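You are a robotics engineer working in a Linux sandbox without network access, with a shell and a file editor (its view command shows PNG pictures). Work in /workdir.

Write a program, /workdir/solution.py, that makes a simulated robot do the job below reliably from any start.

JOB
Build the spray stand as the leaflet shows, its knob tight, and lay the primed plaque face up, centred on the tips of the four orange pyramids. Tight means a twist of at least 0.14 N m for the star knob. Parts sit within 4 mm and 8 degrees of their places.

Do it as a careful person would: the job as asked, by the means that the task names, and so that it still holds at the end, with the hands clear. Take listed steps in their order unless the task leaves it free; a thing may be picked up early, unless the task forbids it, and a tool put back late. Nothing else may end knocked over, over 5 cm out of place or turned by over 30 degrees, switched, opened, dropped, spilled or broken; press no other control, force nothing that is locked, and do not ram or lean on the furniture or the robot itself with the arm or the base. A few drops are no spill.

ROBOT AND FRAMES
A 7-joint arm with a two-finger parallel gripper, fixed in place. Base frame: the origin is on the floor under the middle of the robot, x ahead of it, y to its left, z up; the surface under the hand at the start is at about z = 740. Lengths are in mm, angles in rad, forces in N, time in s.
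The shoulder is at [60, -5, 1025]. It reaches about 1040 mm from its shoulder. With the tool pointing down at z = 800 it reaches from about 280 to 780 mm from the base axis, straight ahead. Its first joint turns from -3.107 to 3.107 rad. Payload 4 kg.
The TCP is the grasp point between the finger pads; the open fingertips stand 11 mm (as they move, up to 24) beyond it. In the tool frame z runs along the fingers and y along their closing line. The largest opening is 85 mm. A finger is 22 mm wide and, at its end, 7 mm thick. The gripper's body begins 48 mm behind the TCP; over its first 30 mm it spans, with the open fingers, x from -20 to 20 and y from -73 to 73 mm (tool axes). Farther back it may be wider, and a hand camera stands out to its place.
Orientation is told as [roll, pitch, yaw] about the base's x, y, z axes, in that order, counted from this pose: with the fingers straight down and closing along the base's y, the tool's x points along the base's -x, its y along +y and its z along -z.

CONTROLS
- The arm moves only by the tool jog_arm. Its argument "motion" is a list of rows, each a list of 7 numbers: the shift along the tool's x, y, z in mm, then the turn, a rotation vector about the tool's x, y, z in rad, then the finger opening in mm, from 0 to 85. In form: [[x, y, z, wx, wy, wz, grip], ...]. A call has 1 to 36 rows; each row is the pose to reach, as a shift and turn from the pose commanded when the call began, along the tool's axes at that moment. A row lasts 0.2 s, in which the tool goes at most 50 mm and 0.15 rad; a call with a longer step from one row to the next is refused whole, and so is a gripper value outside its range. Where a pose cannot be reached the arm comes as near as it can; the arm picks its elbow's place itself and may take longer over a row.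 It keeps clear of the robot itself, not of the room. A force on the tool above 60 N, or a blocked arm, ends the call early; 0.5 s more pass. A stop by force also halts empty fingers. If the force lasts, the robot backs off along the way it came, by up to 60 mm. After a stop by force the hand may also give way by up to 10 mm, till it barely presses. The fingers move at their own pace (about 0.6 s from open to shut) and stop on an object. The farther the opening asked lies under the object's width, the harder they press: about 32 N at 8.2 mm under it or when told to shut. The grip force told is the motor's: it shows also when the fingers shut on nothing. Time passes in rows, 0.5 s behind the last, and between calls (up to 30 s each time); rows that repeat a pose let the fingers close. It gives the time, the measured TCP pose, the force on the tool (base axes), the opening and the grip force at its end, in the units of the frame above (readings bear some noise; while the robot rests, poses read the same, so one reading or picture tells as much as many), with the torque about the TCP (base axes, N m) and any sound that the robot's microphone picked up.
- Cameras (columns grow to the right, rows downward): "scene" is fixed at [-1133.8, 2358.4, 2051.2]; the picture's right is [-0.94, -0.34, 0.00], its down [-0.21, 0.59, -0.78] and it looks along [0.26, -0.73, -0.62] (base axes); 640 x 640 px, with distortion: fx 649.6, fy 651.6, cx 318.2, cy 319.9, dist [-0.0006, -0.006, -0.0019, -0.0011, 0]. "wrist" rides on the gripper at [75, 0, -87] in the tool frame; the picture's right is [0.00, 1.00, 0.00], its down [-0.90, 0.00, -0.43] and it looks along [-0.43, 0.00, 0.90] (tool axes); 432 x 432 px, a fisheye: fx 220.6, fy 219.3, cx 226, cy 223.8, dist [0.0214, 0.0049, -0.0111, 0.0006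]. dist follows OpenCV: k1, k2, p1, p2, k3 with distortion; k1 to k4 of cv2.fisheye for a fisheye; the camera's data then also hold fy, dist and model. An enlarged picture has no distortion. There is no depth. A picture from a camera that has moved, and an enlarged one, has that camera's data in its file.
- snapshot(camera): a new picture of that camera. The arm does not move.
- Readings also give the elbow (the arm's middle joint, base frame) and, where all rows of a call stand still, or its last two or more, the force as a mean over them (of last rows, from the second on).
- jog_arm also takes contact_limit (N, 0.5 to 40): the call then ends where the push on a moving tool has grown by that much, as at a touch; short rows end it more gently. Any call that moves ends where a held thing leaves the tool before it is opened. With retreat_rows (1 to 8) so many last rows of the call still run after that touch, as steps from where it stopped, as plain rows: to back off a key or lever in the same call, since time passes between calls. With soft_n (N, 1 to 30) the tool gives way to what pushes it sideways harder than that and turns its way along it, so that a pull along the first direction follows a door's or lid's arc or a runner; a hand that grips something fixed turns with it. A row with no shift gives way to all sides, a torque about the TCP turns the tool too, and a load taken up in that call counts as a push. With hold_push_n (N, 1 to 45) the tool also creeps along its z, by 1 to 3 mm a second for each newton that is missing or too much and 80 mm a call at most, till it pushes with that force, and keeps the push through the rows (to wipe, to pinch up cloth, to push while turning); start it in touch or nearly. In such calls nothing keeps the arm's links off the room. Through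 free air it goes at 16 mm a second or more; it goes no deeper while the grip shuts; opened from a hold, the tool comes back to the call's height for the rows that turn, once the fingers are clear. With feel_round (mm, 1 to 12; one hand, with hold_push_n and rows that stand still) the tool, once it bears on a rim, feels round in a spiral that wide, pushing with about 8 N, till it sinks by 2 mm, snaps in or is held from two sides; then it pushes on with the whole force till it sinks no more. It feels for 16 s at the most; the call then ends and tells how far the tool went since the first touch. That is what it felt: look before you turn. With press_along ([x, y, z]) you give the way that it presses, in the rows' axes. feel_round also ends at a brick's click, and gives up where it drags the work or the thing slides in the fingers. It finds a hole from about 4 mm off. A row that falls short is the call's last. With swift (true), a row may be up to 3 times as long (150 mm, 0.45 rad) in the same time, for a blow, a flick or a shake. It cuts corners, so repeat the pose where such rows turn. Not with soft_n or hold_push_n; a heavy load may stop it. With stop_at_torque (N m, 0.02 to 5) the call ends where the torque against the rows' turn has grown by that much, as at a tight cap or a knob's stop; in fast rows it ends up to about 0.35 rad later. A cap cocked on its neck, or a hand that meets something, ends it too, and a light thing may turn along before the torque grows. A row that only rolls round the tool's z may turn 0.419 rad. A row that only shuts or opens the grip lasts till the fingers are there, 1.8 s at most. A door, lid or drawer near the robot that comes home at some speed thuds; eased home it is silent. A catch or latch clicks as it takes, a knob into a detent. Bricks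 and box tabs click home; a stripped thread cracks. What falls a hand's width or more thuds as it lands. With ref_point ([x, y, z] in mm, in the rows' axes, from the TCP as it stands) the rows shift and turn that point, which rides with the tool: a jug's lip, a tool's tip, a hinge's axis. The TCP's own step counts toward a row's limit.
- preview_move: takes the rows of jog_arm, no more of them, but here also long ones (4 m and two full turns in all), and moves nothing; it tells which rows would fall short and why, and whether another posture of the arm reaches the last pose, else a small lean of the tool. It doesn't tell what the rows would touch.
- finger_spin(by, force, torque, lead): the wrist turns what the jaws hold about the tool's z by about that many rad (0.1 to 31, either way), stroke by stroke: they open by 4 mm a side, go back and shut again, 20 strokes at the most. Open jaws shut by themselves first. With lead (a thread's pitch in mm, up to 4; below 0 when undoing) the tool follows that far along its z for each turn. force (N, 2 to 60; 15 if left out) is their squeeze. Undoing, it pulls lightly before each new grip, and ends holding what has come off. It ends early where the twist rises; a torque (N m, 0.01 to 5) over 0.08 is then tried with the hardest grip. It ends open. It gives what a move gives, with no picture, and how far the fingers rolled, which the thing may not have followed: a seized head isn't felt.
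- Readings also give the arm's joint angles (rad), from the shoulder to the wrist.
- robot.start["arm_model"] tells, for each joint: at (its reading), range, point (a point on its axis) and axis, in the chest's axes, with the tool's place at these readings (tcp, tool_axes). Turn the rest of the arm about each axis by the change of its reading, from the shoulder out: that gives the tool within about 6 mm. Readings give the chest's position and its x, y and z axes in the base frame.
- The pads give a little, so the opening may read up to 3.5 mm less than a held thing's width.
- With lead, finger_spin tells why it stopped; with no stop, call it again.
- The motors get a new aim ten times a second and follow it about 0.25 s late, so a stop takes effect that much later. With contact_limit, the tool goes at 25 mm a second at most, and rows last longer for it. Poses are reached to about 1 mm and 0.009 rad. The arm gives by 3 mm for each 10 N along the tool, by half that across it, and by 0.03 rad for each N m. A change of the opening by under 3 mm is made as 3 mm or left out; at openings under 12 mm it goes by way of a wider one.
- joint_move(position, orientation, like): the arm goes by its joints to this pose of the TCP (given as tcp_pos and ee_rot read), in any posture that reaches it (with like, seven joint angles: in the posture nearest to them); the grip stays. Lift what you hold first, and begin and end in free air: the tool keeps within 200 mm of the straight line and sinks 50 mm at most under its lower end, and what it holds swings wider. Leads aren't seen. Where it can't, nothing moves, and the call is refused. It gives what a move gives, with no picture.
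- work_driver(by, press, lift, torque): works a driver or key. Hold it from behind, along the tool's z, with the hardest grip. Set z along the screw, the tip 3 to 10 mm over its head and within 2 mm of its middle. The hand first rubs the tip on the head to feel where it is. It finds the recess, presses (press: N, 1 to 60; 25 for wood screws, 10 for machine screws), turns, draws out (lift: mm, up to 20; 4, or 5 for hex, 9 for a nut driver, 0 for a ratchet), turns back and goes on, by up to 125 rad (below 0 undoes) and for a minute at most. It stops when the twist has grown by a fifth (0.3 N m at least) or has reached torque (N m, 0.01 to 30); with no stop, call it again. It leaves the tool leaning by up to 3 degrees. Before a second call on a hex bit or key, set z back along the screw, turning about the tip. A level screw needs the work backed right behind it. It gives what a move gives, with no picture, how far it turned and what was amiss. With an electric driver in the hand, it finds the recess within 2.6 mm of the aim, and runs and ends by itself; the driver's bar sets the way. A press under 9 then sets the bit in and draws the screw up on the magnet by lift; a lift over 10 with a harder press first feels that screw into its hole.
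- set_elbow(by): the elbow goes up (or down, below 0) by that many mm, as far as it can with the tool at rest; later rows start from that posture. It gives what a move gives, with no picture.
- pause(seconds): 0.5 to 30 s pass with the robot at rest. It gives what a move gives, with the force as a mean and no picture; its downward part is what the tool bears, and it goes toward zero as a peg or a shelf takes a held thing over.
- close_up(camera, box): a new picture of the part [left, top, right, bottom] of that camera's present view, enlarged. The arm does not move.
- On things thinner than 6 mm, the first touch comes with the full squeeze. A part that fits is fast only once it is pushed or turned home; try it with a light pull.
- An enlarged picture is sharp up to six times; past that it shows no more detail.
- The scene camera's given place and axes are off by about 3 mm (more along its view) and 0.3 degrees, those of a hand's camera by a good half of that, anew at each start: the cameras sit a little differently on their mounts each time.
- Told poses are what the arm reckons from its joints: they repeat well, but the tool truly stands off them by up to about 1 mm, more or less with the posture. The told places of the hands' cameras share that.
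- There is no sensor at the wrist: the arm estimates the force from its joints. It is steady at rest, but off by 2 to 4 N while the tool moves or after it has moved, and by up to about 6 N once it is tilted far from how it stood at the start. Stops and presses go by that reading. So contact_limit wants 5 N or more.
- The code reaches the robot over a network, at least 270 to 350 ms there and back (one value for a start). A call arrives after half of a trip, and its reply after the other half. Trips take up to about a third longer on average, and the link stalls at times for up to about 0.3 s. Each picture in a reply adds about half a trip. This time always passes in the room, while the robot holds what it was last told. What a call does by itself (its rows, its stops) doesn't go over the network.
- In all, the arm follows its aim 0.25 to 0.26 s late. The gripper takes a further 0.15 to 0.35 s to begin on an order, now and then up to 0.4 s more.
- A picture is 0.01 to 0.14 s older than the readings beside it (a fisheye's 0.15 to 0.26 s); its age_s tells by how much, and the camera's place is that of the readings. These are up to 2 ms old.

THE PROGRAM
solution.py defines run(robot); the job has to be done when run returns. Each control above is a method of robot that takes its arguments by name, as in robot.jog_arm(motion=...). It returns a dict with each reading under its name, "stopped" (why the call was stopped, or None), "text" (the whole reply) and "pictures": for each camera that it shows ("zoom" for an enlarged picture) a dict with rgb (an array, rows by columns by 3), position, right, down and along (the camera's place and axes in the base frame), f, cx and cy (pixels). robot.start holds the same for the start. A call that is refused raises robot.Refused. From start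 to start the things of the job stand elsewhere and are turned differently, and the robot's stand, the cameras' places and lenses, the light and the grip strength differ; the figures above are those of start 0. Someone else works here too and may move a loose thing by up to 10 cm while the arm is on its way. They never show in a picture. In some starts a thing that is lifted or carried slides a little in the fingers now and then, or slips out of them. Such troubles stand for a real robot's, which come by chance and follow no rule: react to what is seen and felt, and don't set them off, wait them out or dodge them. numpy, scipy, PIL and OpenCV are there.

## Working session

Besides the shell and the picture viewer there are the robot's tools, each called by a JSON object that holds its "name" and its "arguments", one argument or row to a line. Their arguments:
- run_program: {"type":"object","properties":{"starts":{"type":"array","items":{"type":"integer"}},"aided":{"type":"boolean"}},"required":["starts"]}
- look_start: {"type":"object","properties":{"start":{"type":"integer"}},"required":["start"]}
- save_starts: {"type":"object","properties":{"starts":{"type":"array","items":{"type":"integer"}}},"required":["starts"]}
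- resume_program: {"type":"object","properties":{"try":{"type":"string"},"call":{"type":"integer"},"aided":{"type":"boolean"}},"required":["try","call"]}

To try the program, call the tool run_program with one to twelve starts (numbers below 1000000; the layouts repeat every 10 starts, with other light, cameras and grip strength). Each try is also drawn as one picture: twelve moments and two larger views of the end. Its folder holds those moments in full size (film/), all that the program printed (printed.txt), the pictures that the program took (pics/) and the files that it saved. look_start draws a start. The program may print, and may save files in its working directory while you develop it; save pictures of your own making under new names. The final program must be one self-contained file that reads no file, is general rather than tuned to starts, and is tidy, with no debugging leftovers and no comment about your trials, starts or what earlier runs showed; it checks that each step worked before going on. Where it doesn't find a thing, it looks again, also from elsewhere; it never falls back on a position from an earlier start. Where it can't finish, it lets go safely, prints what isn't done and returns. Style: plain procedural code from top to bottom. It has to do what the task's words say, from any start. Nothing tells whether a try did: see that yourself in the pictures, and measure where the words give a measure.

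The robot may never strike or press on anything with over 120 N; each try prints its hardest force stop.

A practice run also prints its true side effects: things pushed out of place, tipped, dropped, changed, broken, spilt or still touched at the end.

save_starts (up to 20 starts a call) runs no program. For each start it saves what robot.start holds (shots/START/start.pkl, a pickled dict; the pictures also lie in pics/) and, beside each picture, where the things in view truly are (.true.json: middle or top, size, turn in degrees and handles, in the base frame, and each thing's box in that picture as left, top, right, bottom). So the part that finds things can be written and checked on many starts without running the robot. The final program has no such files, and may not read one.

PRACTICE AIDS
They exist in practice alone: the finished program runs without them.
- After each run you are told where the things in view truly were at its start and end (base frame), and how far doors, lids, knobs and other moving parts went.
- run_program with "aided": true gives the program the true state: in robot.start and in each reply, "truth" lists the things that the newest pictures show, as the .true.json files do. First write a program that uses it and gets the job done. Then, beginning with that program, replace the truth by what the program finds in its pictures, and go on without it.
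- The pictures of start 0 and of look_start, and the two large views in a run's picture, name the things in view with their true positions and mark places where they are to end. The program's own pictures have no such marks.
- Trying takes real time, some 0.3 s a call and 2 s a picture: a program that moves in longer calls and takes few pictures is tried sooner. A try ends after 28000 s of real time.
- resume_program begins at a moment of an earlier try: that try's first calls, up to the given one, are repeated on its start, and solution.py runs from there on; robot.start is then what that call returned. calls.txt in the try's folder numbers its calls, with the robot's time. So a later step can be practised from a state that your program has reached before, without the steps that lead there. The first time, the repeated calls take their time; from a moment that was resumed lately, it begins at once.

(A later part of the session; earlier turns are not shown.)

```bash
cd /workdir && cat src/e_survey.py src/g_job.py
```

```text
# ---------------------------------------------------------------- spotting by colour

MAP_CELL = 4.0
MAP = np.moveaxis(np.mgrid[-250:251, -250:251], 0, -1) * MAP_CELL
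BAR = np.vstack([circle(41, 24, DISH_REACH)[np.r_[14:24, 0:11]], circle(41, 24, -DISH_REACH)[2:23]])
# For each kind: its outline from above, the height of that over the table, and the turns to try.
OUTLINES = {"board": (rectangle(*BOARD[:2]), 15, range(0, 180, 2)), "foot": (rectangle(130, 130), 25, range(0, 90, 5)),
            "blue arm": (BAR, 35, range(0, 180, 5)), "white arm": (BAR, 35, range(0, 180, 5)),
            "plaque": (rectangle(146, 178), 54, range(0, 180, 5)), "column": (circle(21), 45, [0]),
            "knob": (circle(17), 22, [0]), "pyramid": (circle(17), 38, [0])}
# How high over the table a kind's origin is when it stands on the board.
ORIGINS = {"board": 15, "foot": 15, "blue arm": 15, "white arm": 15, "plaque": 35,
           "column": 33, "knob": 8, "pyramid": 13}
GREY = {"foot", "plaque", "white arm", "knob"}


def ramp(value, low, high):
    return np.clip((value - low) / (high - low), 0, 1)


def colour_maps(view):
    """How well each pixel suits each kind, by its colour against the wood round it."""
    if "colours" not in view:
        size = view["rgb"].shape[0]
        hand = np.zeros((size, size), np.uint8)
        for shape, T in view["hand"]:
            points = apply(T, shape["skin"])
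            for u, v in project(view, points[length(points - view["pose"][:3, 3]) > 45]).astype(int):
                cv2.circle(hand, (u, v), 9, 1, -1)
        free = (hand == 0) & (length(np.moveaxis(np.mgrid[:size, :size], 0, -1) - size / 2) < 0.52 * size)
        tone = np.log(blur(view["rgb"], 0.8) + 4) @ [[1 / 3, 1, 1], [1 / 3, 0, -2], [1 / 3, -1, 1]]
        lit = free & (tone[..., 0] > 4.0)
        wood = lit & (np.abs(tone[..., 1] - np.percentile(tone[lit, 1], 75) + 0.02) < 0.19)
        near, far = (blur(np.dstack([tone, wood]) * wood[..., None], sigma) for sigma in (12, 45))
        ground = near + 0.05 * far + 1e-9
        light, warm, red = np.moveaxis(tone - ground[..., :3] / ground[..., 3:], -1, 0)
        grey = ramp(-warm, 0.12, 0.24) * ramp(warm, -0.7, -0.55)
        view["colours"] = {
            "free": free, "wood": wood, "board": wood * np.clip(2 * warm - 3 * light, -0.5, 0.5),
            "foot": grey * ramp(-light, -0.35, -0.1), "plaque": grey * ramp(light, -0.45, -0.2),
            "white arm": grey * ramp(light, -0.35, -0.1), "blue arm": ramp(-warm, 0.5, 0.75),
            "knob": np.maximum(grey * ramp(-light, -0.2, 0.05), ramp(-light, 0.45, 0.8)),
            "pyramid": ramp(warm + 2 * red, 0.3, 0.7),
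            "column": ramp(warm - 1.5 * red, 0.05, 0.2) * ramp(-red, -0.05, 0.02)}
    return view["colours"]


def from_above(views, kind, height):
    """One colour map of all views, laid out on the level at that height over the table."""
    total, weight = np.zeros((2, *MAP.shape[:2]), np.float32)
    for view in views:
        eye, maps = view["pose"][:3, 3], colour_maps(view)
        pixels = project(view, np.dstack([MAP, np.full(total.shape, NOW["table"] + height)])).astype(np.float32)
        value, free = (cv2.remap(maps[k].astype(np.float32), pixels, None, cv2.INTER_LINEAR) for k in (kind, "free"))
        trust = free / (1 + (length(MAP - eye[:2]) / (eye[2] - NOW["table"])) ** 2) ** 5
        total, weight = total + trust * value, weight + trust
    return total / (weight + 2e-4)


def spot(kind, views, count):
    """The likeliest poses of a kind, with their scores: its colour inside its outline, none round it."""
    outline, height, yaws = OUTLINES[kind]
    suits, size = from_above(views, kind, height), int(length(outline).max() / MAP_CELL) + 8
    scores, band = [], cv2.getStructuringElement(cv2.MORPH_ELLIPSE, (9, 9))
    for yaw in yaws:
        corners = (outline @ turn(0, 0, yaw * DEG)[:2, :2].T / MAP_CELL + size)[:, ::-1]
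        inside = cv2.fillPoly(np.zeros((2 * size + 1,) * 2, np.float32), [np.rint(corners).astype(np.int32)], 1)
        ring = cv2.dilate(inside, band) - inside
        inside -= cv2.erode(inside, band) * (size > 20)
        scores.append(cv2.filter2D(suits, -1, inside / inside.sum() - ring / ring.sum()))
    best, found = np.max(scores, 0) * (length(MAP - SHOULDER[:2]) < 900), []
    if kind != "board":
        x, y = np.moveaxis(apply(inverse(NOW["board"]), np.dstack([MAP, best]))[..., :2], -1, 0)
        best *= (np.abs(x) < 650) & (y > -400) & (y < 190 + np.maximum(0, np.abs(x) - 260))
        similar = [t for t in others() if t["known"] and (t["kind"] == kind or {kind, t["kind"]} <= GREY)]
        best *= (widened(height_map(similar), 6) <= widened(height_map([]), 6))[cells_of(MAP)]
    for _ in range(count):
        i, j = np.unravel_index(best.argmax(), best.shape)
        yaw = yaws[np.argmax([score[i, j] for score in scores])] * DEG
        found.append((best[i, j], shift(*MAP[i, j], NOW["table"] + ORIGINS[kind]) @ turn(0, 0, yaw)))
        best[length(MAP - MAP[i, j]) < 40] = 0
    return found


# ---------------------------------------------------------------- finding

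def calibrate_camera():
    """Work out where the camera truly sits on the hand, from its picture of the open fingers."""
    for _ in range(3):
        view = dict(close_look(apply(tool_pose(), np.array([[0, -45, 0], [0, 45, 0]])), 12), hand=[])
        steps = np.arange(-9, 9.1, 1.5)
        poses = [view["tool"] @ shift(*s) for s in lattice(steps[1:-1], steps[2:-2], steps)]
        T, share, _ = best_fit(open_hand_outline(), poses, np.zeros((1, 3)), [view], [], 3,
                               loose=np.array([9, 9, 9, 1e-4, 1e-4, 1e-4]), reaches=(1.5, 1, 1, 0.7, 0.5))
        if share > 0.6:
            NOW["mount"][:3, 3] -= (inverse(view["tool"]) @ T)[:3, 3]
            return
        travel(from_polar(*to_polar(NOW["aim"]) + [0.15, 0, 0, 0, 0, 0.5]))
    print("The camera's place on the hand could not be checked.")


def look_down_on(point, variant=0):
    """A wide picture from high over a point; a variant looks from elsewhere."""
    side = (0, 1, -1)[variant % 3]
    radius = np.clip(length((point - SHOULDER)[:2]) - 130 - 50 * abs(side), 380, 540)
    travel(from_polar(azimuth(point) + 0.15 * side, radius, NOW["table"] + 330 - 50 * abs(side), 0, -0.2, -0.8 * side))
    return wide_look()


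def survey(variant=0):
    places = apply(NOW["board"], np.array([[-300, 0, 0], [0, 0, 0], [330, 0, 0]]))
    nearest_first = 1 if length(places[0] - NOW["aim"][:3, 3]) < length(places[2] - NOW["aim"][:3, 3]) else -1
    return [look_down_on(place, variant) for place in places[::nearest_first]]


def find_board():
    """Look round from the start pose till the board shows. Returns pictures that cover it."""
    ahead, views = azimuth(NOW["aim"][:3, 3]), []
    for sweep in (0, 0.55, -0.55, -1.1, 1.1):
        views.append(look_down_on(from_polar(ahead + sweep, 600, 0, 0, 0, 0)[:3, 3]))
        score, NOW["board"] = spot("board", views, 1)[0]
        if score > 0.2:
            views += survey()
            T = spot("board", views, 1)[0][1]
            T, share, _ = fit(SHAPES["board"], T, views, loose=NO_TILT, reaches=(10, 8, 5, 3, 2, 1.5))
            if share > 0.35:
                NOW["board"] = T if T[:2, 1] @ T[:2, 3] > 0 else T @ turn(0, 0, PI)
                NOW["table"] = T[2, 3] - BOARD[2]
                NOW["fixtures"] = [{"kind": "board", "pose": NOW["board"]},
                                   {"kind": "leaflet", "pose": NOW["board"] @ shift(0, 190, -BOARD[2])}]
                NOW["bare"] = from_above(views, "wood", 0) > 0.5
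                return views
    raise DeadEnd("the board was not found")


def measure(thing, guess, variant=0):
    """Look closely for a thing at a guessed pose; the foot counts with all that is on it. True if it is there."""
    kind, group = thing["kind"], NOW["stand"] if thing is NOW["stand"][0] else [thing]
    shape = joined_shape(group) if len(group) > 1 else SHAPES[kind]
    around = [t for t in others(*group) if t["known"]]
    guess = twin_like(SHAPES[kind], guess, thing["pose"])
    views = two_looks(apply(guess, shape["skin"][::7]), around, variant)
    T, share = locate(shape, guess, views, around) if views else (guess, 0)
    mistaken = any(alike(shape, T, t["pose"], 15, PI) for t in around if t["kind"] == kind)
    if mistaken or share < SURE - (0.07 if kind in ("column", "knob") else 0.15):
        return False
    thing["dropped"] = False
    change = T @ inverse(thing["pose"])
    for member in group:
        member["pose"] = change @ member["pose"]
    thing["known"] = alike(shape, T, guess, 14, 4) or measure(thing, T, variant)
    return thing["known"]


def by_colour(thing, views, variant=0):
    guesses = [guess for score, guess in spot(thing["kind"], views, 3) if score > 0.15]
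    return any(measure(thing, guess, variant) for guess in guesses)


def resting_poses(thing, T):
    """T, lowered onto what lies under it; over the stand also onto the floor below and to the thing's own place."""
    skin = apply(T, SHAPES[thing["kind"]]["skin"])
    large = [t for t in others(thing) if SHAPES[t["kind"]]["large"]]
    top, floor = (height_map(things)[cells_of(skin)] for things in (large, [t for t in large if not aloft(t)]))
    levels = np.percentile(top, 60), np.percentile(floor, 60), np.percentile(top, 85)
    poses = [raised(T, level - skin[:, 2].min()) for level in levels]
    if thing["kind"] in PLACES and length((place_of(thing["kind"]) - T)[:2, 3]) < 20:
        poses.insert(0, raised(T, place_of(thing["kind"])[2, 3] + 12 - T[2, 3]))
    return [U for k, U in enumerate(poses) if all(abs(U[2, 3] - V[2, 3]) > 15 for V in poses[:k])]


def look_for(thing):
    """Look for a thing where it was and below that, then by its colour. True if it is found."""
    last = thing["pose"]
    guesses = [last] + [T for T in resting_poses(thing, last) if abs(T[2, 3] - last[2, 3]) > 15]
    return any(measure(thing, T) for T in guesses) or by_colour(thing, survey())


def find(thing):
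    """Make sure of a thing's pose. If it isn't seen at once, comb the places round it and look from elsewhere."""
    last, large = thing["pose"], SHAPES[thing["kind"]]["large"]
    if thing["known"] or look_for(thing):
        return
    for x, y in sorted(lattice(*[np.arange(-126, 127, 42)] * 2), key=length)[:9 if large else 37]:
        if any(measure(thing, T, 1) for T in resting_poses(thing, shift(x, y, 0) @ last)):
            return
    if not any(by_colour(thing, survey(variant), variant) for variant in (1, 2)):
        raise DeadEnd(f"the {thing['kind']} was not found")


def find_parts():
    NOW["things"] = []
    views = find_board()
    for kind in ("foot", "plaque", "blue arm", "white arm", "column", "knob", *["pyramid"] * 4):
        NOW["things"].append({"kind": kind, "pose": spot(kind, views, 1)[0][1], "known": True})
    NOW["stand"] = all_of("foot")
    for thing in sorted(NOW["things"], key=lambda t: azimuth(t["pose"][:3, 3])):
        if not measure(thing, thing["pose"]):
            thing["known"] = False
            by_colour(thing, views, 1)
    ground = height_map([])
    gaps = [headroom(ground, t["pose"], SHAPES[t["kind"]]["corners"]) for t in NOW["things"] if t["known"]]
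    rise = np.median([gap for gap in gaps if abs(gap) < 4] or [0])
    NOW["table"] += rise
    for fixture in NOW["fixtures"]:
        fixture["pose"] = raised(fixture["pose"], rise)
    for thing in NOW["things"]:
        find(thing)
    foot, plaque = NOW["things"][:2]
    foot["pose"] = twin_like(SHAPES["foot"], foot["pose"], NOW["board"])
    NOW["fixtures"].append({"kind": "strips", "pose": plaque["pose"]})


# ---------------------------------------------------------------- the job

def mounted(kind):
    return any(t["kind"] == kind for t in NOW["stand"])


def sits_at(thing, goal, distance, degrees):
    return thing["known"] and alike(SHAPES[thing["kind"]], thing["pose"], goal, distance, degrees * DEG)


def dishes(arms):
    yaw = yaw_of(NOW["stand"][0]["pose"])
    return [shift(*apply(arm["pose"], np.array([side * DISH_REACH, 0, DISH_FLOOR]))) @ turn(0, 0, yaw)
            for arm in arms for side in (1, -1)]


def clear_room():
    """Move what lies where the hand could no longer get at it once the cross arms are on."""
    pyramids = [{"kind": "pyramid", "pose": dish} for dish in dishes(stand_to_be()[1:3])]
    roofed = widened(height_map(stand_to_be()), 8) > NOW["table"] + CEILING
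    for thing in all_of("knob") + all_of("pyramid"):
        if thing["known"]:
            later = others(thing, *all_of("blue arm"), *all_of("white arm")) + stand_to_be() + pyramids
            if roofed[cells_of(placed(thing, "skin"))].any() or (
                    gap_between(thing, NOW["stand"][0]) < 100
                    and plan(thing, free_places(thing), later)["cost"] > HARDEST / 2):
                park(thing)


def feel_way_down():
    """Where the held part has caught on an edge, feel round till it sinks."""
    jog([NOW["aim"]] * 2, hold_push_n=8, feel_round=3, press_along=(-UP @ NOW["aim"][:3, :3]).tolist())


def slip_over_post(kind):
    thing = all_of(kind)[0]
    find(thing)
    if not sits_at(thing, place_of(kind), 2.5, 6):
        goal = fetch(thing, [place_of(kind)])
        bottom = goal[2, 3] + SHAPES[kind]["corners"][:, 2].min() + (kind == "white arm") * ARM / 2
        to_post = NOW["stand"][0]["pose"][2, 3] + POST_TOP - bottom
        for _ in range(3):
            hover(goal, to_post + STUD_TOP - POST_TOP + 16)
            T = aimed_anew(goal, 130) @ inverse(NOW["hold"])
            if 2 < approach(T, UP, (to_post + 18, to_post + 5, 14, -0.5), 10) < to_post + 2:
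                feel_way_down()
            if approach(T, UP, (-0.5,), 10) < 2:
                break
        else:
            raise Trouble(f"the {kind} doesn't go over the post")
        let_go()
        find(thing)
        if not sits_at(thing, place_of(kind), 2.5, 6):
            raise Trouble(f"the {kind} is not seated")
    thing["pose"] = shift(*(place_of(kind) - thing["pose"])[:3, 3]) @ thing["pose"]
    NOW["stand"].append(thing)


def start_on_stud(knob):
    """Bring the knob down over the stud's plain tip, to where the thread begins."""
    goal = fetch(knob, [place_of("knob") @ turn(0, 0, a * DEG) for a in (0, 20, 40)], upright_grip=True)
    to_stud = STUD_TOP - PLATE - COLUMN - BOSS
    for _ in range(3):
        hover(goal, to_stud + 16)
        if length(NOW["hold"][:2, 3]) > 2 or length(NOW["hold"][:2, 2]) > 0.06:
            raise Trouble("the knob sits askew in the fingers")
        T = aimed_anew(goal, 45) @ inverse(NOW["hold"])
        if approach(T, UP, (to_stud + 8, to_stud + 1, to_stud, to_stud - 5.5), 6) > to_stud - 4:
            feel_way_down()
        if tool_pose()[2, 3] - T[2, 3] < to_stud - 4:
            return
    raise Trouble("the knob doesn't go over the stud")


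def screw_on_knob():
    knob, seat = all_of("knob")[0], place_of("knob")
    find(knob)
    if length((knob["pose"] - seat)[:2, 3]) < 3 and abs(knob["pose"][2, 3] - seat[2, 3] - 3) < 7:
        pose = shift(*seat[:2, 3], knob["pose"][2, 3]) @ turn(0, 0, yaw_of(knob["pose"]))
        way = plan(dict(knob, pose=pose), [pose], others(knob), upright_grip=True)
        if way["cost"] == np.inf:
            raise Trouble("there is no room for the fingers at the knob")
        grasp(knob, way)
    else:
        start_on_stud(knob)
    NOW["held"], stopped = None, None
    for _ in range(5):
        NOW["reply"] = NOW["robot"].finger_spin(by=25, force=15, torque=TWIST, lead=PITCH)
        NOW["aim"], stopped = tool_pose(), NOW["reply"]["stopped"]
        if stopped:
            break
    knob["pose"] = tool_pose() @ NOW["hold"]
    let_go()
    find(knob)
    if "torque asked for" not in str(stopped) or apart(knob["pose"], seat)[0] > 2.5:
        raise Trouble("the knob is not tight")
    NOW["stand"].append(knob)
    for arm in NOW["stand"][2:4]:
        measure(arm, arm["pose"])


def set_pyramids():
    pyramids, plaque, places = all_of("pyramid"), all_of("plaque")[0], dishes(NOW["stand"][2:4])
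    for _ in range(10):
        empty = [dish for dish in places if not any(sits_at(t, dish, 2.6, 5) for t in pyramids)]
        if not empty:
            return
        find(plaque)
        if placed(plaque, "corners")[:, 2].max() > NOW["table"] + CEILING:
            park(plaque)
        for thing in pyramids:
            find(thing)
        empty = [dish for dish in places if not any(sits_at(t, dish, 2.6, 5) for t in pyramids)]
        loose = [t for t in pyramids if not any(sits_at(t, dish, 2.6, 5) for dish in places)]
        astray = [t for t in loose if aloft(t)]
        if len(astray) > 1:
            park(astray[0])
        elif loose:
            distances = np.array([[apart(t["pose"], dish)[0] for dish in empty] for t in loose])
            pairs = [(loose[i], empty[j]) for i, j in zip(*linear_sum_assignment(distances ** 2))]
            thing, dish = max(pairs, key=lambda p: length((p[1][:3, 3] - SHOULDER)[:2]))
            if astray:
                thing, dish = astray[0], min(empty, key=lambda T: apart(T, astray[0]["pose"])[0])
            set_down(fetch(thing, [dish]), in_dish=True)
    raise Trouble("the pyramids don't stand in their dishes")


def lay_plaque():
    plaque, foot = all_of("plaque")[0], NOW["stand"][0]["pose"]
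    tips = np.mean([apply(t["pose"], PYRAMID * UP) for t in all_of("pyramid")], 0)
    goal = shift(*(tips + foot[:3, 3])[:2] / 2, tips[2]) @ turn(0, 0, yaw_of(foot))
    find(plaque)
    if not sits_at(plaque, goal, 2.4, 3):
        set_down(fetch(plaque, [goal]))
    if not sits_at(plaque, goal, 2.4, 3):
        for pyramid in all_of("pyramid"):
            pyramid["known"] = sits_at(plaque, goal, 8, 3)
        raise Trouble("the plaque doesn't lie centred on the pyramids")


def put_down():
    """Lay what is still in the fingers on a free place, and note that what is near a dropped thing may have moved."""
    thing, NOW["width"] = NOW["held"], 0
    NOW["reply"] = NOW["robot"].pause(seconds=1)
    way, goal = {"hold": NOW["hold"], "width": NOW["reply"]["finger_gap"]}, None
    if way["width"] > 3:
        for up in (UP, thing["pose"][2, :3]):
            goals = [T @ twin for T in free_places(thing, up) for twin in SHAPES[thing["kind"]]["twins"]]
            goal = easiest(goals, way, room_among(others()))[1] if goal is None else goal
    try:
        if goal is not None:
            travel(raised(goal @ inverse(NOW["hold"]), 30))
            approach(goal @ inverse(NOW["hold"]), UP, (0,), 6)
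        elif way["width"] > 3:
            approach(resting_poses(thing, thing["pose"])[0] @ inverse(NOW["hold"]), UP, (0,), 6)
    finally:
        let_go()
        thing.update(pose=resting_poses(thing, thing["pose"])[0], dropped=goal is None)
        for other in others(thing, *NOW["stand"]):
            other["known"] &= gap_between(other, thing) > 30


def recover():
    """Empty the hand, get it clear, and look again for what may have moved."""
    NOW["aim"] = tool_pose()
    if NOW["held"]:
        put_down()
    elif headroom(height_map(others()), NOW["aim"], carried_points()) < 5:
        NOW["gap"] = min(85, NOW["reply"]["finger_gap"] + 8)
        slide(NOW["aim"] @ shift(0, 0, -STANDOFF), 15, contact_limit=12)
    for thing in sorted(NOW["things"], key=lambda t: -SHAPES[t["kind"]]["radius"]):
        if not thing["known"]:
            look_for(thing)


def do_what_is_left():
    if not NOW["ready"]:
        swing_to(from_polar(azimuth(NOW["aim"][:3, 3]), 480, NOW["table"] + 320, 0, 0, 0))
        set_gap(85)
        calibrate_camera()
        find_parts()
        NOW["ready"] = True
    find(NOW["stand"][0])
    for kind in ("column", "blue arm", "white arm"):
        if not mounted(kind):
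            if kind != "column":
                clear_room()
            slip_over_post(kind)
    if not mounted("knob"):
        screw_on_knob()
    set_pyramids()
    lay_plaque()


def give_up():
    try:
        if NOW["held"]:
            put_down()
        travel(raised(NOW["aim"], 100))
    except (Trouble, NOW["robot"].Refused) as trouble:
        print(f"The hand may not be clear: {trouble}.")
    left = [f"the {kind}" for kind in PLACES if not mounted(kind)]
    if left or not all(any(sits_at(t, dish, 2.6, 5) for t in all_of("pyramid")) for dish in dishes(NOW["stand"][2:4])):
        left.append("the pyramids")
    print(f"Not done: {', '.join(left + ['the plaque'])} could not be put in place.")


def run(robot):
    NOW.update(robot=robot, reply=robot.start, lens=robot.start["pictures"]["wrist"], gap=85, table=740.0,
               held=None, things=[], stand=[], fixtures=[], misses=[], ready=False)
    NOW["aim"] = tool_pose()
    NOW["mount"] = inverse(tool_pose()) @ camera_pose(NOW["lens"])
    patience = 20
    while patience > 0:
        try:
            if NOW["ready"]:
                recover()
            do_what_is_left()
            look_down_on(NOW["board"][:3, 3])
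            print("Done: the stand is built, its knob is tight and the plaque lies on the pyramids.")
            return
        except (Trouble, robot.Refused) as trouble:
            print(f"Setback: {trouble}.")
            patience -= 5 if isinstance(trouble, DeadEnd) else 1
    give_up()
```

```bash
cd /workdir && cat src/f_grasp.py
```

```text
# ---------------------------------------------------------------- planning grips

STANDOFF, HARDEST = 45.0, 9.0
# The stages by which a part is brought upright, from the last one back: what of it points up
# as it is let go, and the leans of the grips by which it must then be easy to take again.
ARM_STAGES = [(UP, [0]), ((0, 0.707, 0.707), []), ((0, 0.996, -0.087), [0]), (-UP, [180])]
STAGES = {"column": [(UP, [0]), ((1, 0, 0), [40, 45, 50])], "blue arm": ARM_STAGES, "white arm": ARM_STAGES,
          "knob": [(UP, [0]), ((0, 0.5, 0.866), []), ((0, 1, 0), [45, 60]), (-UP, [130])],
          "pyramid": [(UP, [0]), ((0.375, 0, 0.927), []), (SHAPES["pyramid"]["rests"][1], [-65])],
          "plaque": [(UP, [0]), ((1, 0, 0), [45, -45]), ((-1, 0, 0), [45, -45]), (-UP, [135, -135])]}


def grip(cost, tip, yaw, width, lean=0, roll=0):
    """Two ways, the camera on either side, to hold a part with the fingertips round its point `tip`."""
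    frame = shift(*tip) @ turn(0, 0, yaw * DEG) @ DOWN @ turn(roll * DEG, 0, 0) @ turn(0, lean * DEG, 0)
    return [{"cost": cost, "width": width, "lean": lean,
             "hold": inverse(frame @ turn(0, 0, flip) @ shift(0, 0, -fingertip(width)))} for flip in (0, PI)]


def corner_drop(lean):
    return 11 * abs(np.sin(lean * DEG))


def arm_grips(top, under, leans):
    """Across the middle from above or below, beside the middle, or across the thickness of an arm on its side."""
    return ([g for lean in leans for g in grip(lean / 8, (0, 0, top + corner_drop(lean)), 0, 34, lean)]
            + grip(3, (27, 0, 4), 0, 34) + grip(2, (0, 0, under), 0, 34, 180) + grip(3, (27, 0, 15), 0, 34, 180)
            + [g for side in (1, -1) for g in grip(4, (27, 0, 9.5), 0, 36, 180, 15 * side)
               + grip(2, (33, 0, ARM / 2), 0, ARM, 0, 90 * side)])


GRIPS = {
    "column": [g for lean in (0, 15, 30, 40, 45, 50) for depth in (17, 23)
               for g in grip(lean / 25 + (depth == 17) * lean / 60, (0, 0, COLUMN / 2 - depth), 0, 34, lean)]
    + grip(2, (-8, 0, 0), 0, 34, 90),
    "blue arm": arm_grips(2.5, 14, (0, 15, 30)),
    "white arm": arm_grips(22, 24, (0, 12)),
    "knob": [g for lean in (0, 15, 30) for yaw, width in ((0, 33), (15, 34.5), (30, 36), (45, 34.5))
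             for g in grip(lean / 15 + 0.3 * (yaw > 0), (0, 0, 5 + corner_drop(lean) / 2), yaw, width, lean)]
    + [g for lean, z in ((45, 10.3), (60, 11.5), (90, 10.5), (130, 7))
       for g in grip(3, (4.5, 2.6, z), 30, 35.5, lean)] + grip(3, (0, 0, 11.5), 30, 35.5, 180),
    # A standing pyramid is held by a ridge and the arch across from it, a fallen one by its top leg.
    "pyramid": [g for cost, tip, width, lean, roll in (
        (0, (2.2, 0, 16.4), 30, 0, -30), (1, (2.9, 0, 13.7), 31, 0, -20),
        (2, (2.5, 0, 15.3), 30.5, 15, -26), (2, (2.5, 0, 15.3), 30.5, -15, -26),
        (3, (2.4, 0, 15), 30.5, 0, -20), (5, (2, 0, 16.2), 30, 0, -20), (5, (0.9, 0, 18.9), 30, 0, -32.5))
        for g in grip(cost, tip, 90, width, lean, roll)]
    + [g for cost, tip, lean in (
        (2, (17.1, -1.1, -1.3), -65), (2, (13, -0.5, 0.5), -90), (2.5, (16.8, -0.3, 6.7), -110),
        (3, (16.8, -0.3, 6.7), -128), (4, (16.8, -0.3, 6.7), -145)) for g in grip(cost, tip, -6.3, 14, lean, -5.8)],
    "plaque": [g for lean in (0, -15, 15, -30, 30) for x, y, yaw in ((0, 72.8, 0), (-56.3, 27, 90), (56.3, 27, 90))
               for g in grip(abs(lean) / 25 + yaw / 180, (x, y, 2.5 + corner_drop(lean)), yaw, 33, lean)]
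    + [g for lean, z in ((45, 10.3), (-45, 10.3), (135, 9.5), (-135, 9.5), (180, 16.5))
       for g in grip(3, (0, 72.8, z), 0, 33, lean)]}


def room_among(things):
    """For margins from wide to narrow: a cost, the tops of the things, and the floor under those that are aloft."""
    top, floor = height_map(things), height_map([t for t in things if not aloft(t)])
    return [(cost, widened(top, margin), widened(floor, margin))
            for cost, margin in ((0, 12), (0.4, 8), (1.2, 4), (3, 2))]


def crowding(room, T, width, opening):
    """0 if the hand has ample room at T and on its way there, more if it has little; infinite if none."""
    wide = hand_shape(opening)["skin"]
    points = apply(T, np.vstack([hand_shape(width)["skin"], wide, wide - [0, 0, STANDOFF / 2]]))
    cells, z = cells_of(points), points[:, 2] - 1.2
    for cost, top, floor in room:
        clear = z > np.where(z < NOW["table"] + CEILING - 5, floor[cells], top[cells])
        if clear.all() and headroom(top, T @ shift(0, 0, -STANDOFF), wide) > 1.2:
            return cost
    return np.inf


def easiest(poses, way, room):
    """Of several poses of a part, the first preferred, the one that is easiest for this grip: (cost, pose, opening)."""
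    options, best = [], (np.inf, None, None)
    for pose in poses:
        T = pose @ inverse(way["hold"])
        if T[2, 2] < -0.05:
            misses = sum(apart(T, F)[0] < 10 and abs(T[:3, 1] @ F[:3, 1]) > 0.98 for F in NOW["misses"])
            cost = strain(T) + strain(raised(T @ shift(0, 0, -STANDOFF), 30)) + 1 + T[2, 2] + 1.5 * misses
            options.append((cost + length((pose - poses[0])[:3, 3]) / 200, pose, T))
    for cost, pose, T in sorted(options, key=lambda o: o[0]):
        for extra, opening in ((0, way["width"] + 15), (1, way["width"] + 8)):
            if cost + extra < best[0]:
                total = cost + extra + crowding(room, T, way["width"], opening)
                best = min(best, (total, pose, opening), key=lambda o: o[0])
    return best


def plan(thing, goals, obstacles, upright_grip=False):
    """The best way to take a thing and to set it down at one of the goals; its cost is infinite if there is none."""
    shape, room, best = SHAPES[thing["kind"]], room_among(obstacles), {"cost": np.inf}
    sunk = -headroom(height_map([]), thing["pose"], shape["corners"])
    starts = [raised(thing["pose"], sunk * (0 < sunk < 3)) @ twin for twin in shape["twins"]]
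    goals = [goal @ twin for goal in goals for twin in shape["twins"]]
    for way in sorted(GRIPS[thing["kind"]], key=lambda g: g["cost"]):
        if way["cost"] < best["cost"] and not (upright_grip and way["lean"]):
            taking, start, opening = easiest(starts, way, room)
            if way["cost"] + taking < best["cost"]:
                leaving, goal, release = easiest(goals, way, room)
                if way["cost"] + taking + leaving < best["cost"]:
                    best = dict(way, cost=way["cost"] + taking + leaving, start=start, opening=opening,
                                goal=goal, release=release)
    return best


def stretch(place):
    """0 for a place at the easiest reach, more for one that is nearer or farther."""
    return abs(length((place - SHOULDER)[:2]) - 540) / 100


def free_places(thing, up=UP):
    """Poses with this side up on the board or the table, well clear of the other things and of the stand to be."""
    shape, ground = SHAPES[thing["kind"]], height_map([])
    uneven = (widened(ground, 10) > -widened(-ground, 10)) | (ground > NOW["table"] + 20)
    space = distance_from(uneven | (height_map(others(thing) + stand_to_be()) > ground))
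    bare, options = cv2.erode(np.uint8(NOW["bare"]), np.ones((21, 21))), []
    rest = with_up(shape, np.array(up), 0, np.zeros(3))
    rest = raised(rest, -apply(rest, shape["corners"])[:, 2].min())
    turned = [turn(0, 0, yaw_of(NOW["board"]) + k * PI / 4) @ rest
              for k in np.arange(0, 8, 0.5 if shape["large"] else 1)]
    turned = [T for k, T in enumerate(turned) if not any(alike(shape, T, U, 1, 0.1) for U in turned[:k])]
    for x, y in lattice(np.arange(-480, 481, 20), np.arange(-280, 101, 20)):
        place = apply(NOW["board"], np.array([x, y, 0]))
        place[2] = ground[cells_of(place)]
        cell = tuple(np.clip(np.rint((place[:2] - MAP[0, 0]) / MAP_CELL).astype(int), 0, len(MAP) - 1))
        distance = length((place - placed(thing, "middle"))[:2])
        if distance > 60 and space[cells_of(place)] > 15 and (place[2] > NOW["table"] + 5 or bare[cell]):
            poses = [shift(*place) @ T for T in turned]
            clear = np.array([space[cells_of(apply(T, shape["edges"][::3, :3]))].min() for T in poses])
            if clear.max() > 6:
                cost = distance / 200 + stretch(place) + 60 / min(clear.max(), 50)
                options.append((cost, place, [T for T, c in zip(poses, clear) if c > max(6, clear.max() - 15)]))
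    chosen = []
    for option in sorted(options, key=lambda o: o[0]):
        if len(chosen) < (24 if shape["large"] else 6) and all(length(option[1] - other[1]) > 55 for other in chosen):
            chosen.append(option)
    return [T for _, _, poses in chosen for T in poses]


def way_to_park(thing, obstacles):
    """A plan to move a thing to a free place, upright or as nearly so as can be; None if there is none."""
    kind, room = thing["kind"], room_among(obstacles + stand_to_be())
    for up, leans in STAGES[kind]:
        if up[2] < 1 and tilt_of(thing["pose"]) < np.arccos(up[2]) - 0.3:
            break
        ways = [way for way in GRIPS[kind] if way["lean"] in leans]
        goals = [T for T in free_places(thing, up) if not ways or any(
            easiest([T @ twin for twin in SHAPES[kind]["twins"]], way, room)[0] < 2.5 for way in ways)]
        way = plan(thing, goals, obstacles)
        if way["cost"] < np.inf:
            return way
    return None


def way_to_push(thing, obstacles):
    """Tool poses between which the shut fingertips push a thing toward the open; None if there are none."""
    skin, middle, hollow = placed(thing, "skin"), placed(thing, "middle"), thing["kind"] == "pyramid"
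    room, room_before = room_among(obstacles), room_among(obstacles + [thing])
    _, top, floor = room[-1]
    space = np.minimum(distance_from(top > skin[:, 2].min() + 18), 90) / 25
    frames = [turn(0, 0, side) @ turn(lean * DEG, 0, 0) @ turn(0, 0, heading) @ DOWN @ shift(0, 0, -fingertip(0))
              for lean in (0, 12, 25, 40, 55) for side in np.arange(12 if lean else 1) * PI / 6
              for heading in np.arange(8) * PI / 4]
    frames = [raised(T, -apply(T, hand_shape(0)["skin"])[:, 2].min()) for T in frames]
    frames = [(strain(shift(*middle) @ T) + 2 * (1 + T[2, 2]), T) for T in frames]
    options = []
    for way in at_height(circle(1, 16), 0):
        steps = np.arange(15, 151, 15)
        free = np.cumprod([headroom(top if aloft(thing) else floor, shift(*s * way), skin) > -3 for s in steps])
        ahead = skin[np.abs((skin - middle) @ np.cross(way, UP)) < 18]
        behind = ((middle - ahead) @ way).max()
        start = middle - (behind + 17) * way
        for run in steps[free > 0][1::2]:
            end = middle + run * way
            gain = space[cells_of(end)] - space[cells_of(middle)] + stretch(middle) - stretch(end)
            options += [(cost + height / 8 + run / 60 + 3 * max(0, -T[:3, 2] @ way) - gain,
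                         shift(*start[:2], skin[:, 2].min() + height) @ T, (run + 10 + hollow * (behind - 5)) * way)
                        for cost, T in frames for height in (3.5, 13) if gain > 0.3 and cost < np.inf]
    for _, T, run in sorted(options, key=lambda o: o[0]):
        if crowding(room_before[-2:], T, 0, 0) < np.inf and all(
                crowding(room[-2:], U, 0, 0) + strain(U) < np.inf for U in line(shift(*run) @ T, T, 12)):
            return T, shift(*run) @ T
    return None


# ---------------------------------------------------------------- taking and setting down

def approach(T, back, stages, limit=8):
    """Near T in stages from the side `back`, making up for the arm's lag. Returns how far off a touch stopped it."""
    for left in stages:
        for _ in range(3):
            before, lag = tool_pose(), NOW["aim"][:3, 3] - tool_pose()[:3, 3]
            stopped = slide(shift(*lag + left * back) @ T, 10, contact_limit=limit)
            if not stopped or apart(before, tool_pose())[0] < 1.5:
                break
        if stopped:
            break
    return (tool_pose()[:3, 3] - T[:3, 3]) @ back


def seen_near(shape, T, place, radius, things):
    """Fit a shape that stands at about T to pictures of its edges round a place, taken from here."""
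    edges = apply(T, shape["edges"][:, :3])
    views = looks_at(edges[length((edges - place)[:, :2]) < radius], 10)
    if not views:
        return T, 0.0
    return fit(shape, T, views, things, np.array([3, 3, 0.02, 2e-4, 2e-4, 0.1]), reaches=(3, 2, 1.5, 1, 0.7))[:2]


def aimed_anew(goal, radius):
    """A goal on the stand, put right by a look at the stand from where the hand is now."""
    foot = NOW["stand"][0]
    T, share = seen_near(joined_shape(NOW["stand"]), foot["pose"], goal[:3, 3], radius, others(*NOW["stand"]))
    moved = apply(T @ inverse(foot["pose"]), goal[:3, 3]) - goal[:3, 3]
    if share < 0.3 or length(moved) > 3:
        foot["known"] = False
        raise Trouble("the stand is not where it was")
    return shift(*moved) @ goal


def check_hold():
    """Measure how the held thing sits in the fingers."""
    kind, tool = NOW["held"]["kind"], tool_pose()
    shape, guess = SHAPES[kind], tool @ NOW["hold"]
    edges = apply(NOW["hold"], shape["edges"][:, :3])
    views = looks_at(apply(tool, edges[length(edges[:, :2] - [20, 0]) < 62]), 10)
    views = [dict(view, hand=view["hand"][:1]) for view in views]
    loose = np.array([2, 0.6, 2, 0.03, 0.1, 0.3 if kind == "knob" else 0.03])
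    best = fit(shape, guess, views, (), loose, tool)
    if best[1] < SURE:
        pivot, steps, askew = tool @ shift(0, 0, 15), np.arange(-15, 15.1, 1.5), np.array([-5, 0, 5])
        poses = [pivot @ turn(*angles * DEG) @ inverse(pivot) @ guess
                 for angles in lattice(askew, np.arange(-45, 46, 3), askew)]
        shifts = lattice(steps, [-1.5, 0, 1.5], steps) @ tool[:3, :3].T
        slid = best_fit(shape, poses, shifts, views, (), 8, loose=np.maximum(2 * loose, 0.1), axes=tool)
        best = max(best, slid, key=evidence)
    if best[1] < SURE - 0.2:
        raise Trouble(f"the {kind} doesn't sit in the fingers as it should")
    NOW["hold"] = inverse(tool) @ best[0]


def grasp(thing, way):
    """Go to a thing, check that it is still there, and shut the fingers on it."""
    kind, T = thing["kind"], way["start"] @ inverse(way["hold"])
    standoff = T @ shift(0, 0, -STANDOFF)
    travel(raised(standoff, 25), way["opening"])
    thing["known"] = False
    if slide(standoff, contact_limit=8):
        NOW["misses"].append(T)
        raise Trouble(f"something is in the way over the {kind}")
    pose, share = seen_near(SHAPES[kind], way["start"], T[:3, 3], 75, others(thing))
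    if share < SURE - 0.22 or apart(pose @ inverse(way["hold"]), T)[0] > 4:
        NOW["misses"].append(T)
        raise Trouble(f"the {kind} is not where it was")
    T = pose @ inverse(way["hold"])
    if approach(T, -T[:3, 2], (30, 12, 0)) < 2.5:
        set_gap(0)
    if abs(NOW["reply"]["finger_gap"] - way["width"]) > 3.5:
        NOW["misses"].append(T)
        set_gap(way["opening"])
        slide(standoff, 15)
        raise Trouble(f"the fingers missed the {kind}")
    NOW.update(held=thing, hold=way["hold"], width=way["width"], release=way["release"])


def take(thing, way):
    """Grasp a thing and lift it, first drawing it out if it lies under the cross arms."""
    grasp(thing, way)
    skin = placed(thing, "skin")
    low = skin[skin[:, 2] < NOW["table"] + CEILING - 5]
    roofed = widened(height_map([t for t in others() if aloft(t)]), 6) > NOW["table"] + CEILING
    out = unit((thing["pose"] - NOW["stand"][0]["pose"])[:3, 3] * [1, 1, 0])
    needed = next((s for s in range(0, 120, 6) if not roofed[cells_of(low + s * out)].any()), 0)
    if needed:
        slide(raised(NOW["aim"], 3))
        slide(shift(*needed * out) @ NOW["aim"], 10, contact_limit=10)
    slide(raised(NOW["aim"], 20), 10)


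def let_go():
    """Open the fingers and draw them back."""
    NOW["held"] = None
    set_gap(NOW["release"])
    slide(NOW["aim"] @ shift(0, 0, -STANDOFF), 15)


def hover(goal, height):
    """Carry the held thing to this height over its goal, and measure how it is held."""
    for _ in range(3):
        before = NOW["hold"]
        travel(raised(goal @ inverse(before), height))
        check_hold()
        if near(inverse(before), inverse(NOW["hold"]), 4, 0.08):
            return


def set_down(goal, in_dish=False):
    """Lower the held thing onto its goal, let go, and see where it has come to rest."""
    thing = NOW["held"]
    for leeway in (3.5, 12):
        hover(goal, 26)
        aim = aimed_anew(goal, 50) if in_dish else goal
        if approach(aim @ inverse(NOW["hold"]), UP, (14, 5, 0), 6) < leeway:
            let_go()
            find(thing)
            return
    raise Trouble(f"the {thing['kind']} met something on its way down")


def push(thing, start, end):
    travel(raised(start @ shift(0, 0, -STANDOFF), 25), 0)
    thing["known"] = False
    if not slide(start @ shift(0, 0, -STANDOFF), contact_limit=8) and approach(start, -start[:3, 2], (12, 0)) < 6:
        approach(end, unit((start - end)[:3, 3]), (0,))
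    run = (NOW["aim"] - start)[:3, 3] * [1, 1, 0]
    slide(shift(*-6 * unit(run)) @ NOW["aim"])
    slide(NOW["aim"] @ shift(0, 0, -STANDOFF), 15)
    thing["pose"] = shift(*run - 10 * unit(run)) @ thing["pose"]
    find(thing)


def park(thing):
    """Move a thing to a free place. If it can't be taken, push it into the open or move what is in the way."""
    neighbours = [t for t in others(thing, *NOW["stand"]) if t["known"] and gap_between(t, thing) < 90]
    for mover in [thing] + sorted(neighbours, key=lambda t: gap_between(t, thing)):
        without = others(thing, mover)
        if mover is not thing and not (way_to_park(thing, without) or way_to_push(thing, without)):
            continue
        way = way_to_park(mover, others(mover))
        if way:
            take(mover, way)
            return set_down(way["goal"])
        way = way_to_push(mover, others(mover))
        if way:
            return push(mover, *way)
    thing["known"] = False
    raise DeadEnd(f"there is no way to take the {thing['kind']}")


def fetch(thing, goals, upright_grip=False):
    """Take a thing so that it can be set down at one of the goals, which is returned."""
    for attempt in range(7):
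        way = plan(thing, goals, others(thing), upright_grip)
        if way["cost"] < HARDEST + 3 * attempt:
            take(thing, way)
            return way["goal"]
        park(thing)
    raise Trouble(f"there is no way to bring the {thing['kind']} to its place")
```

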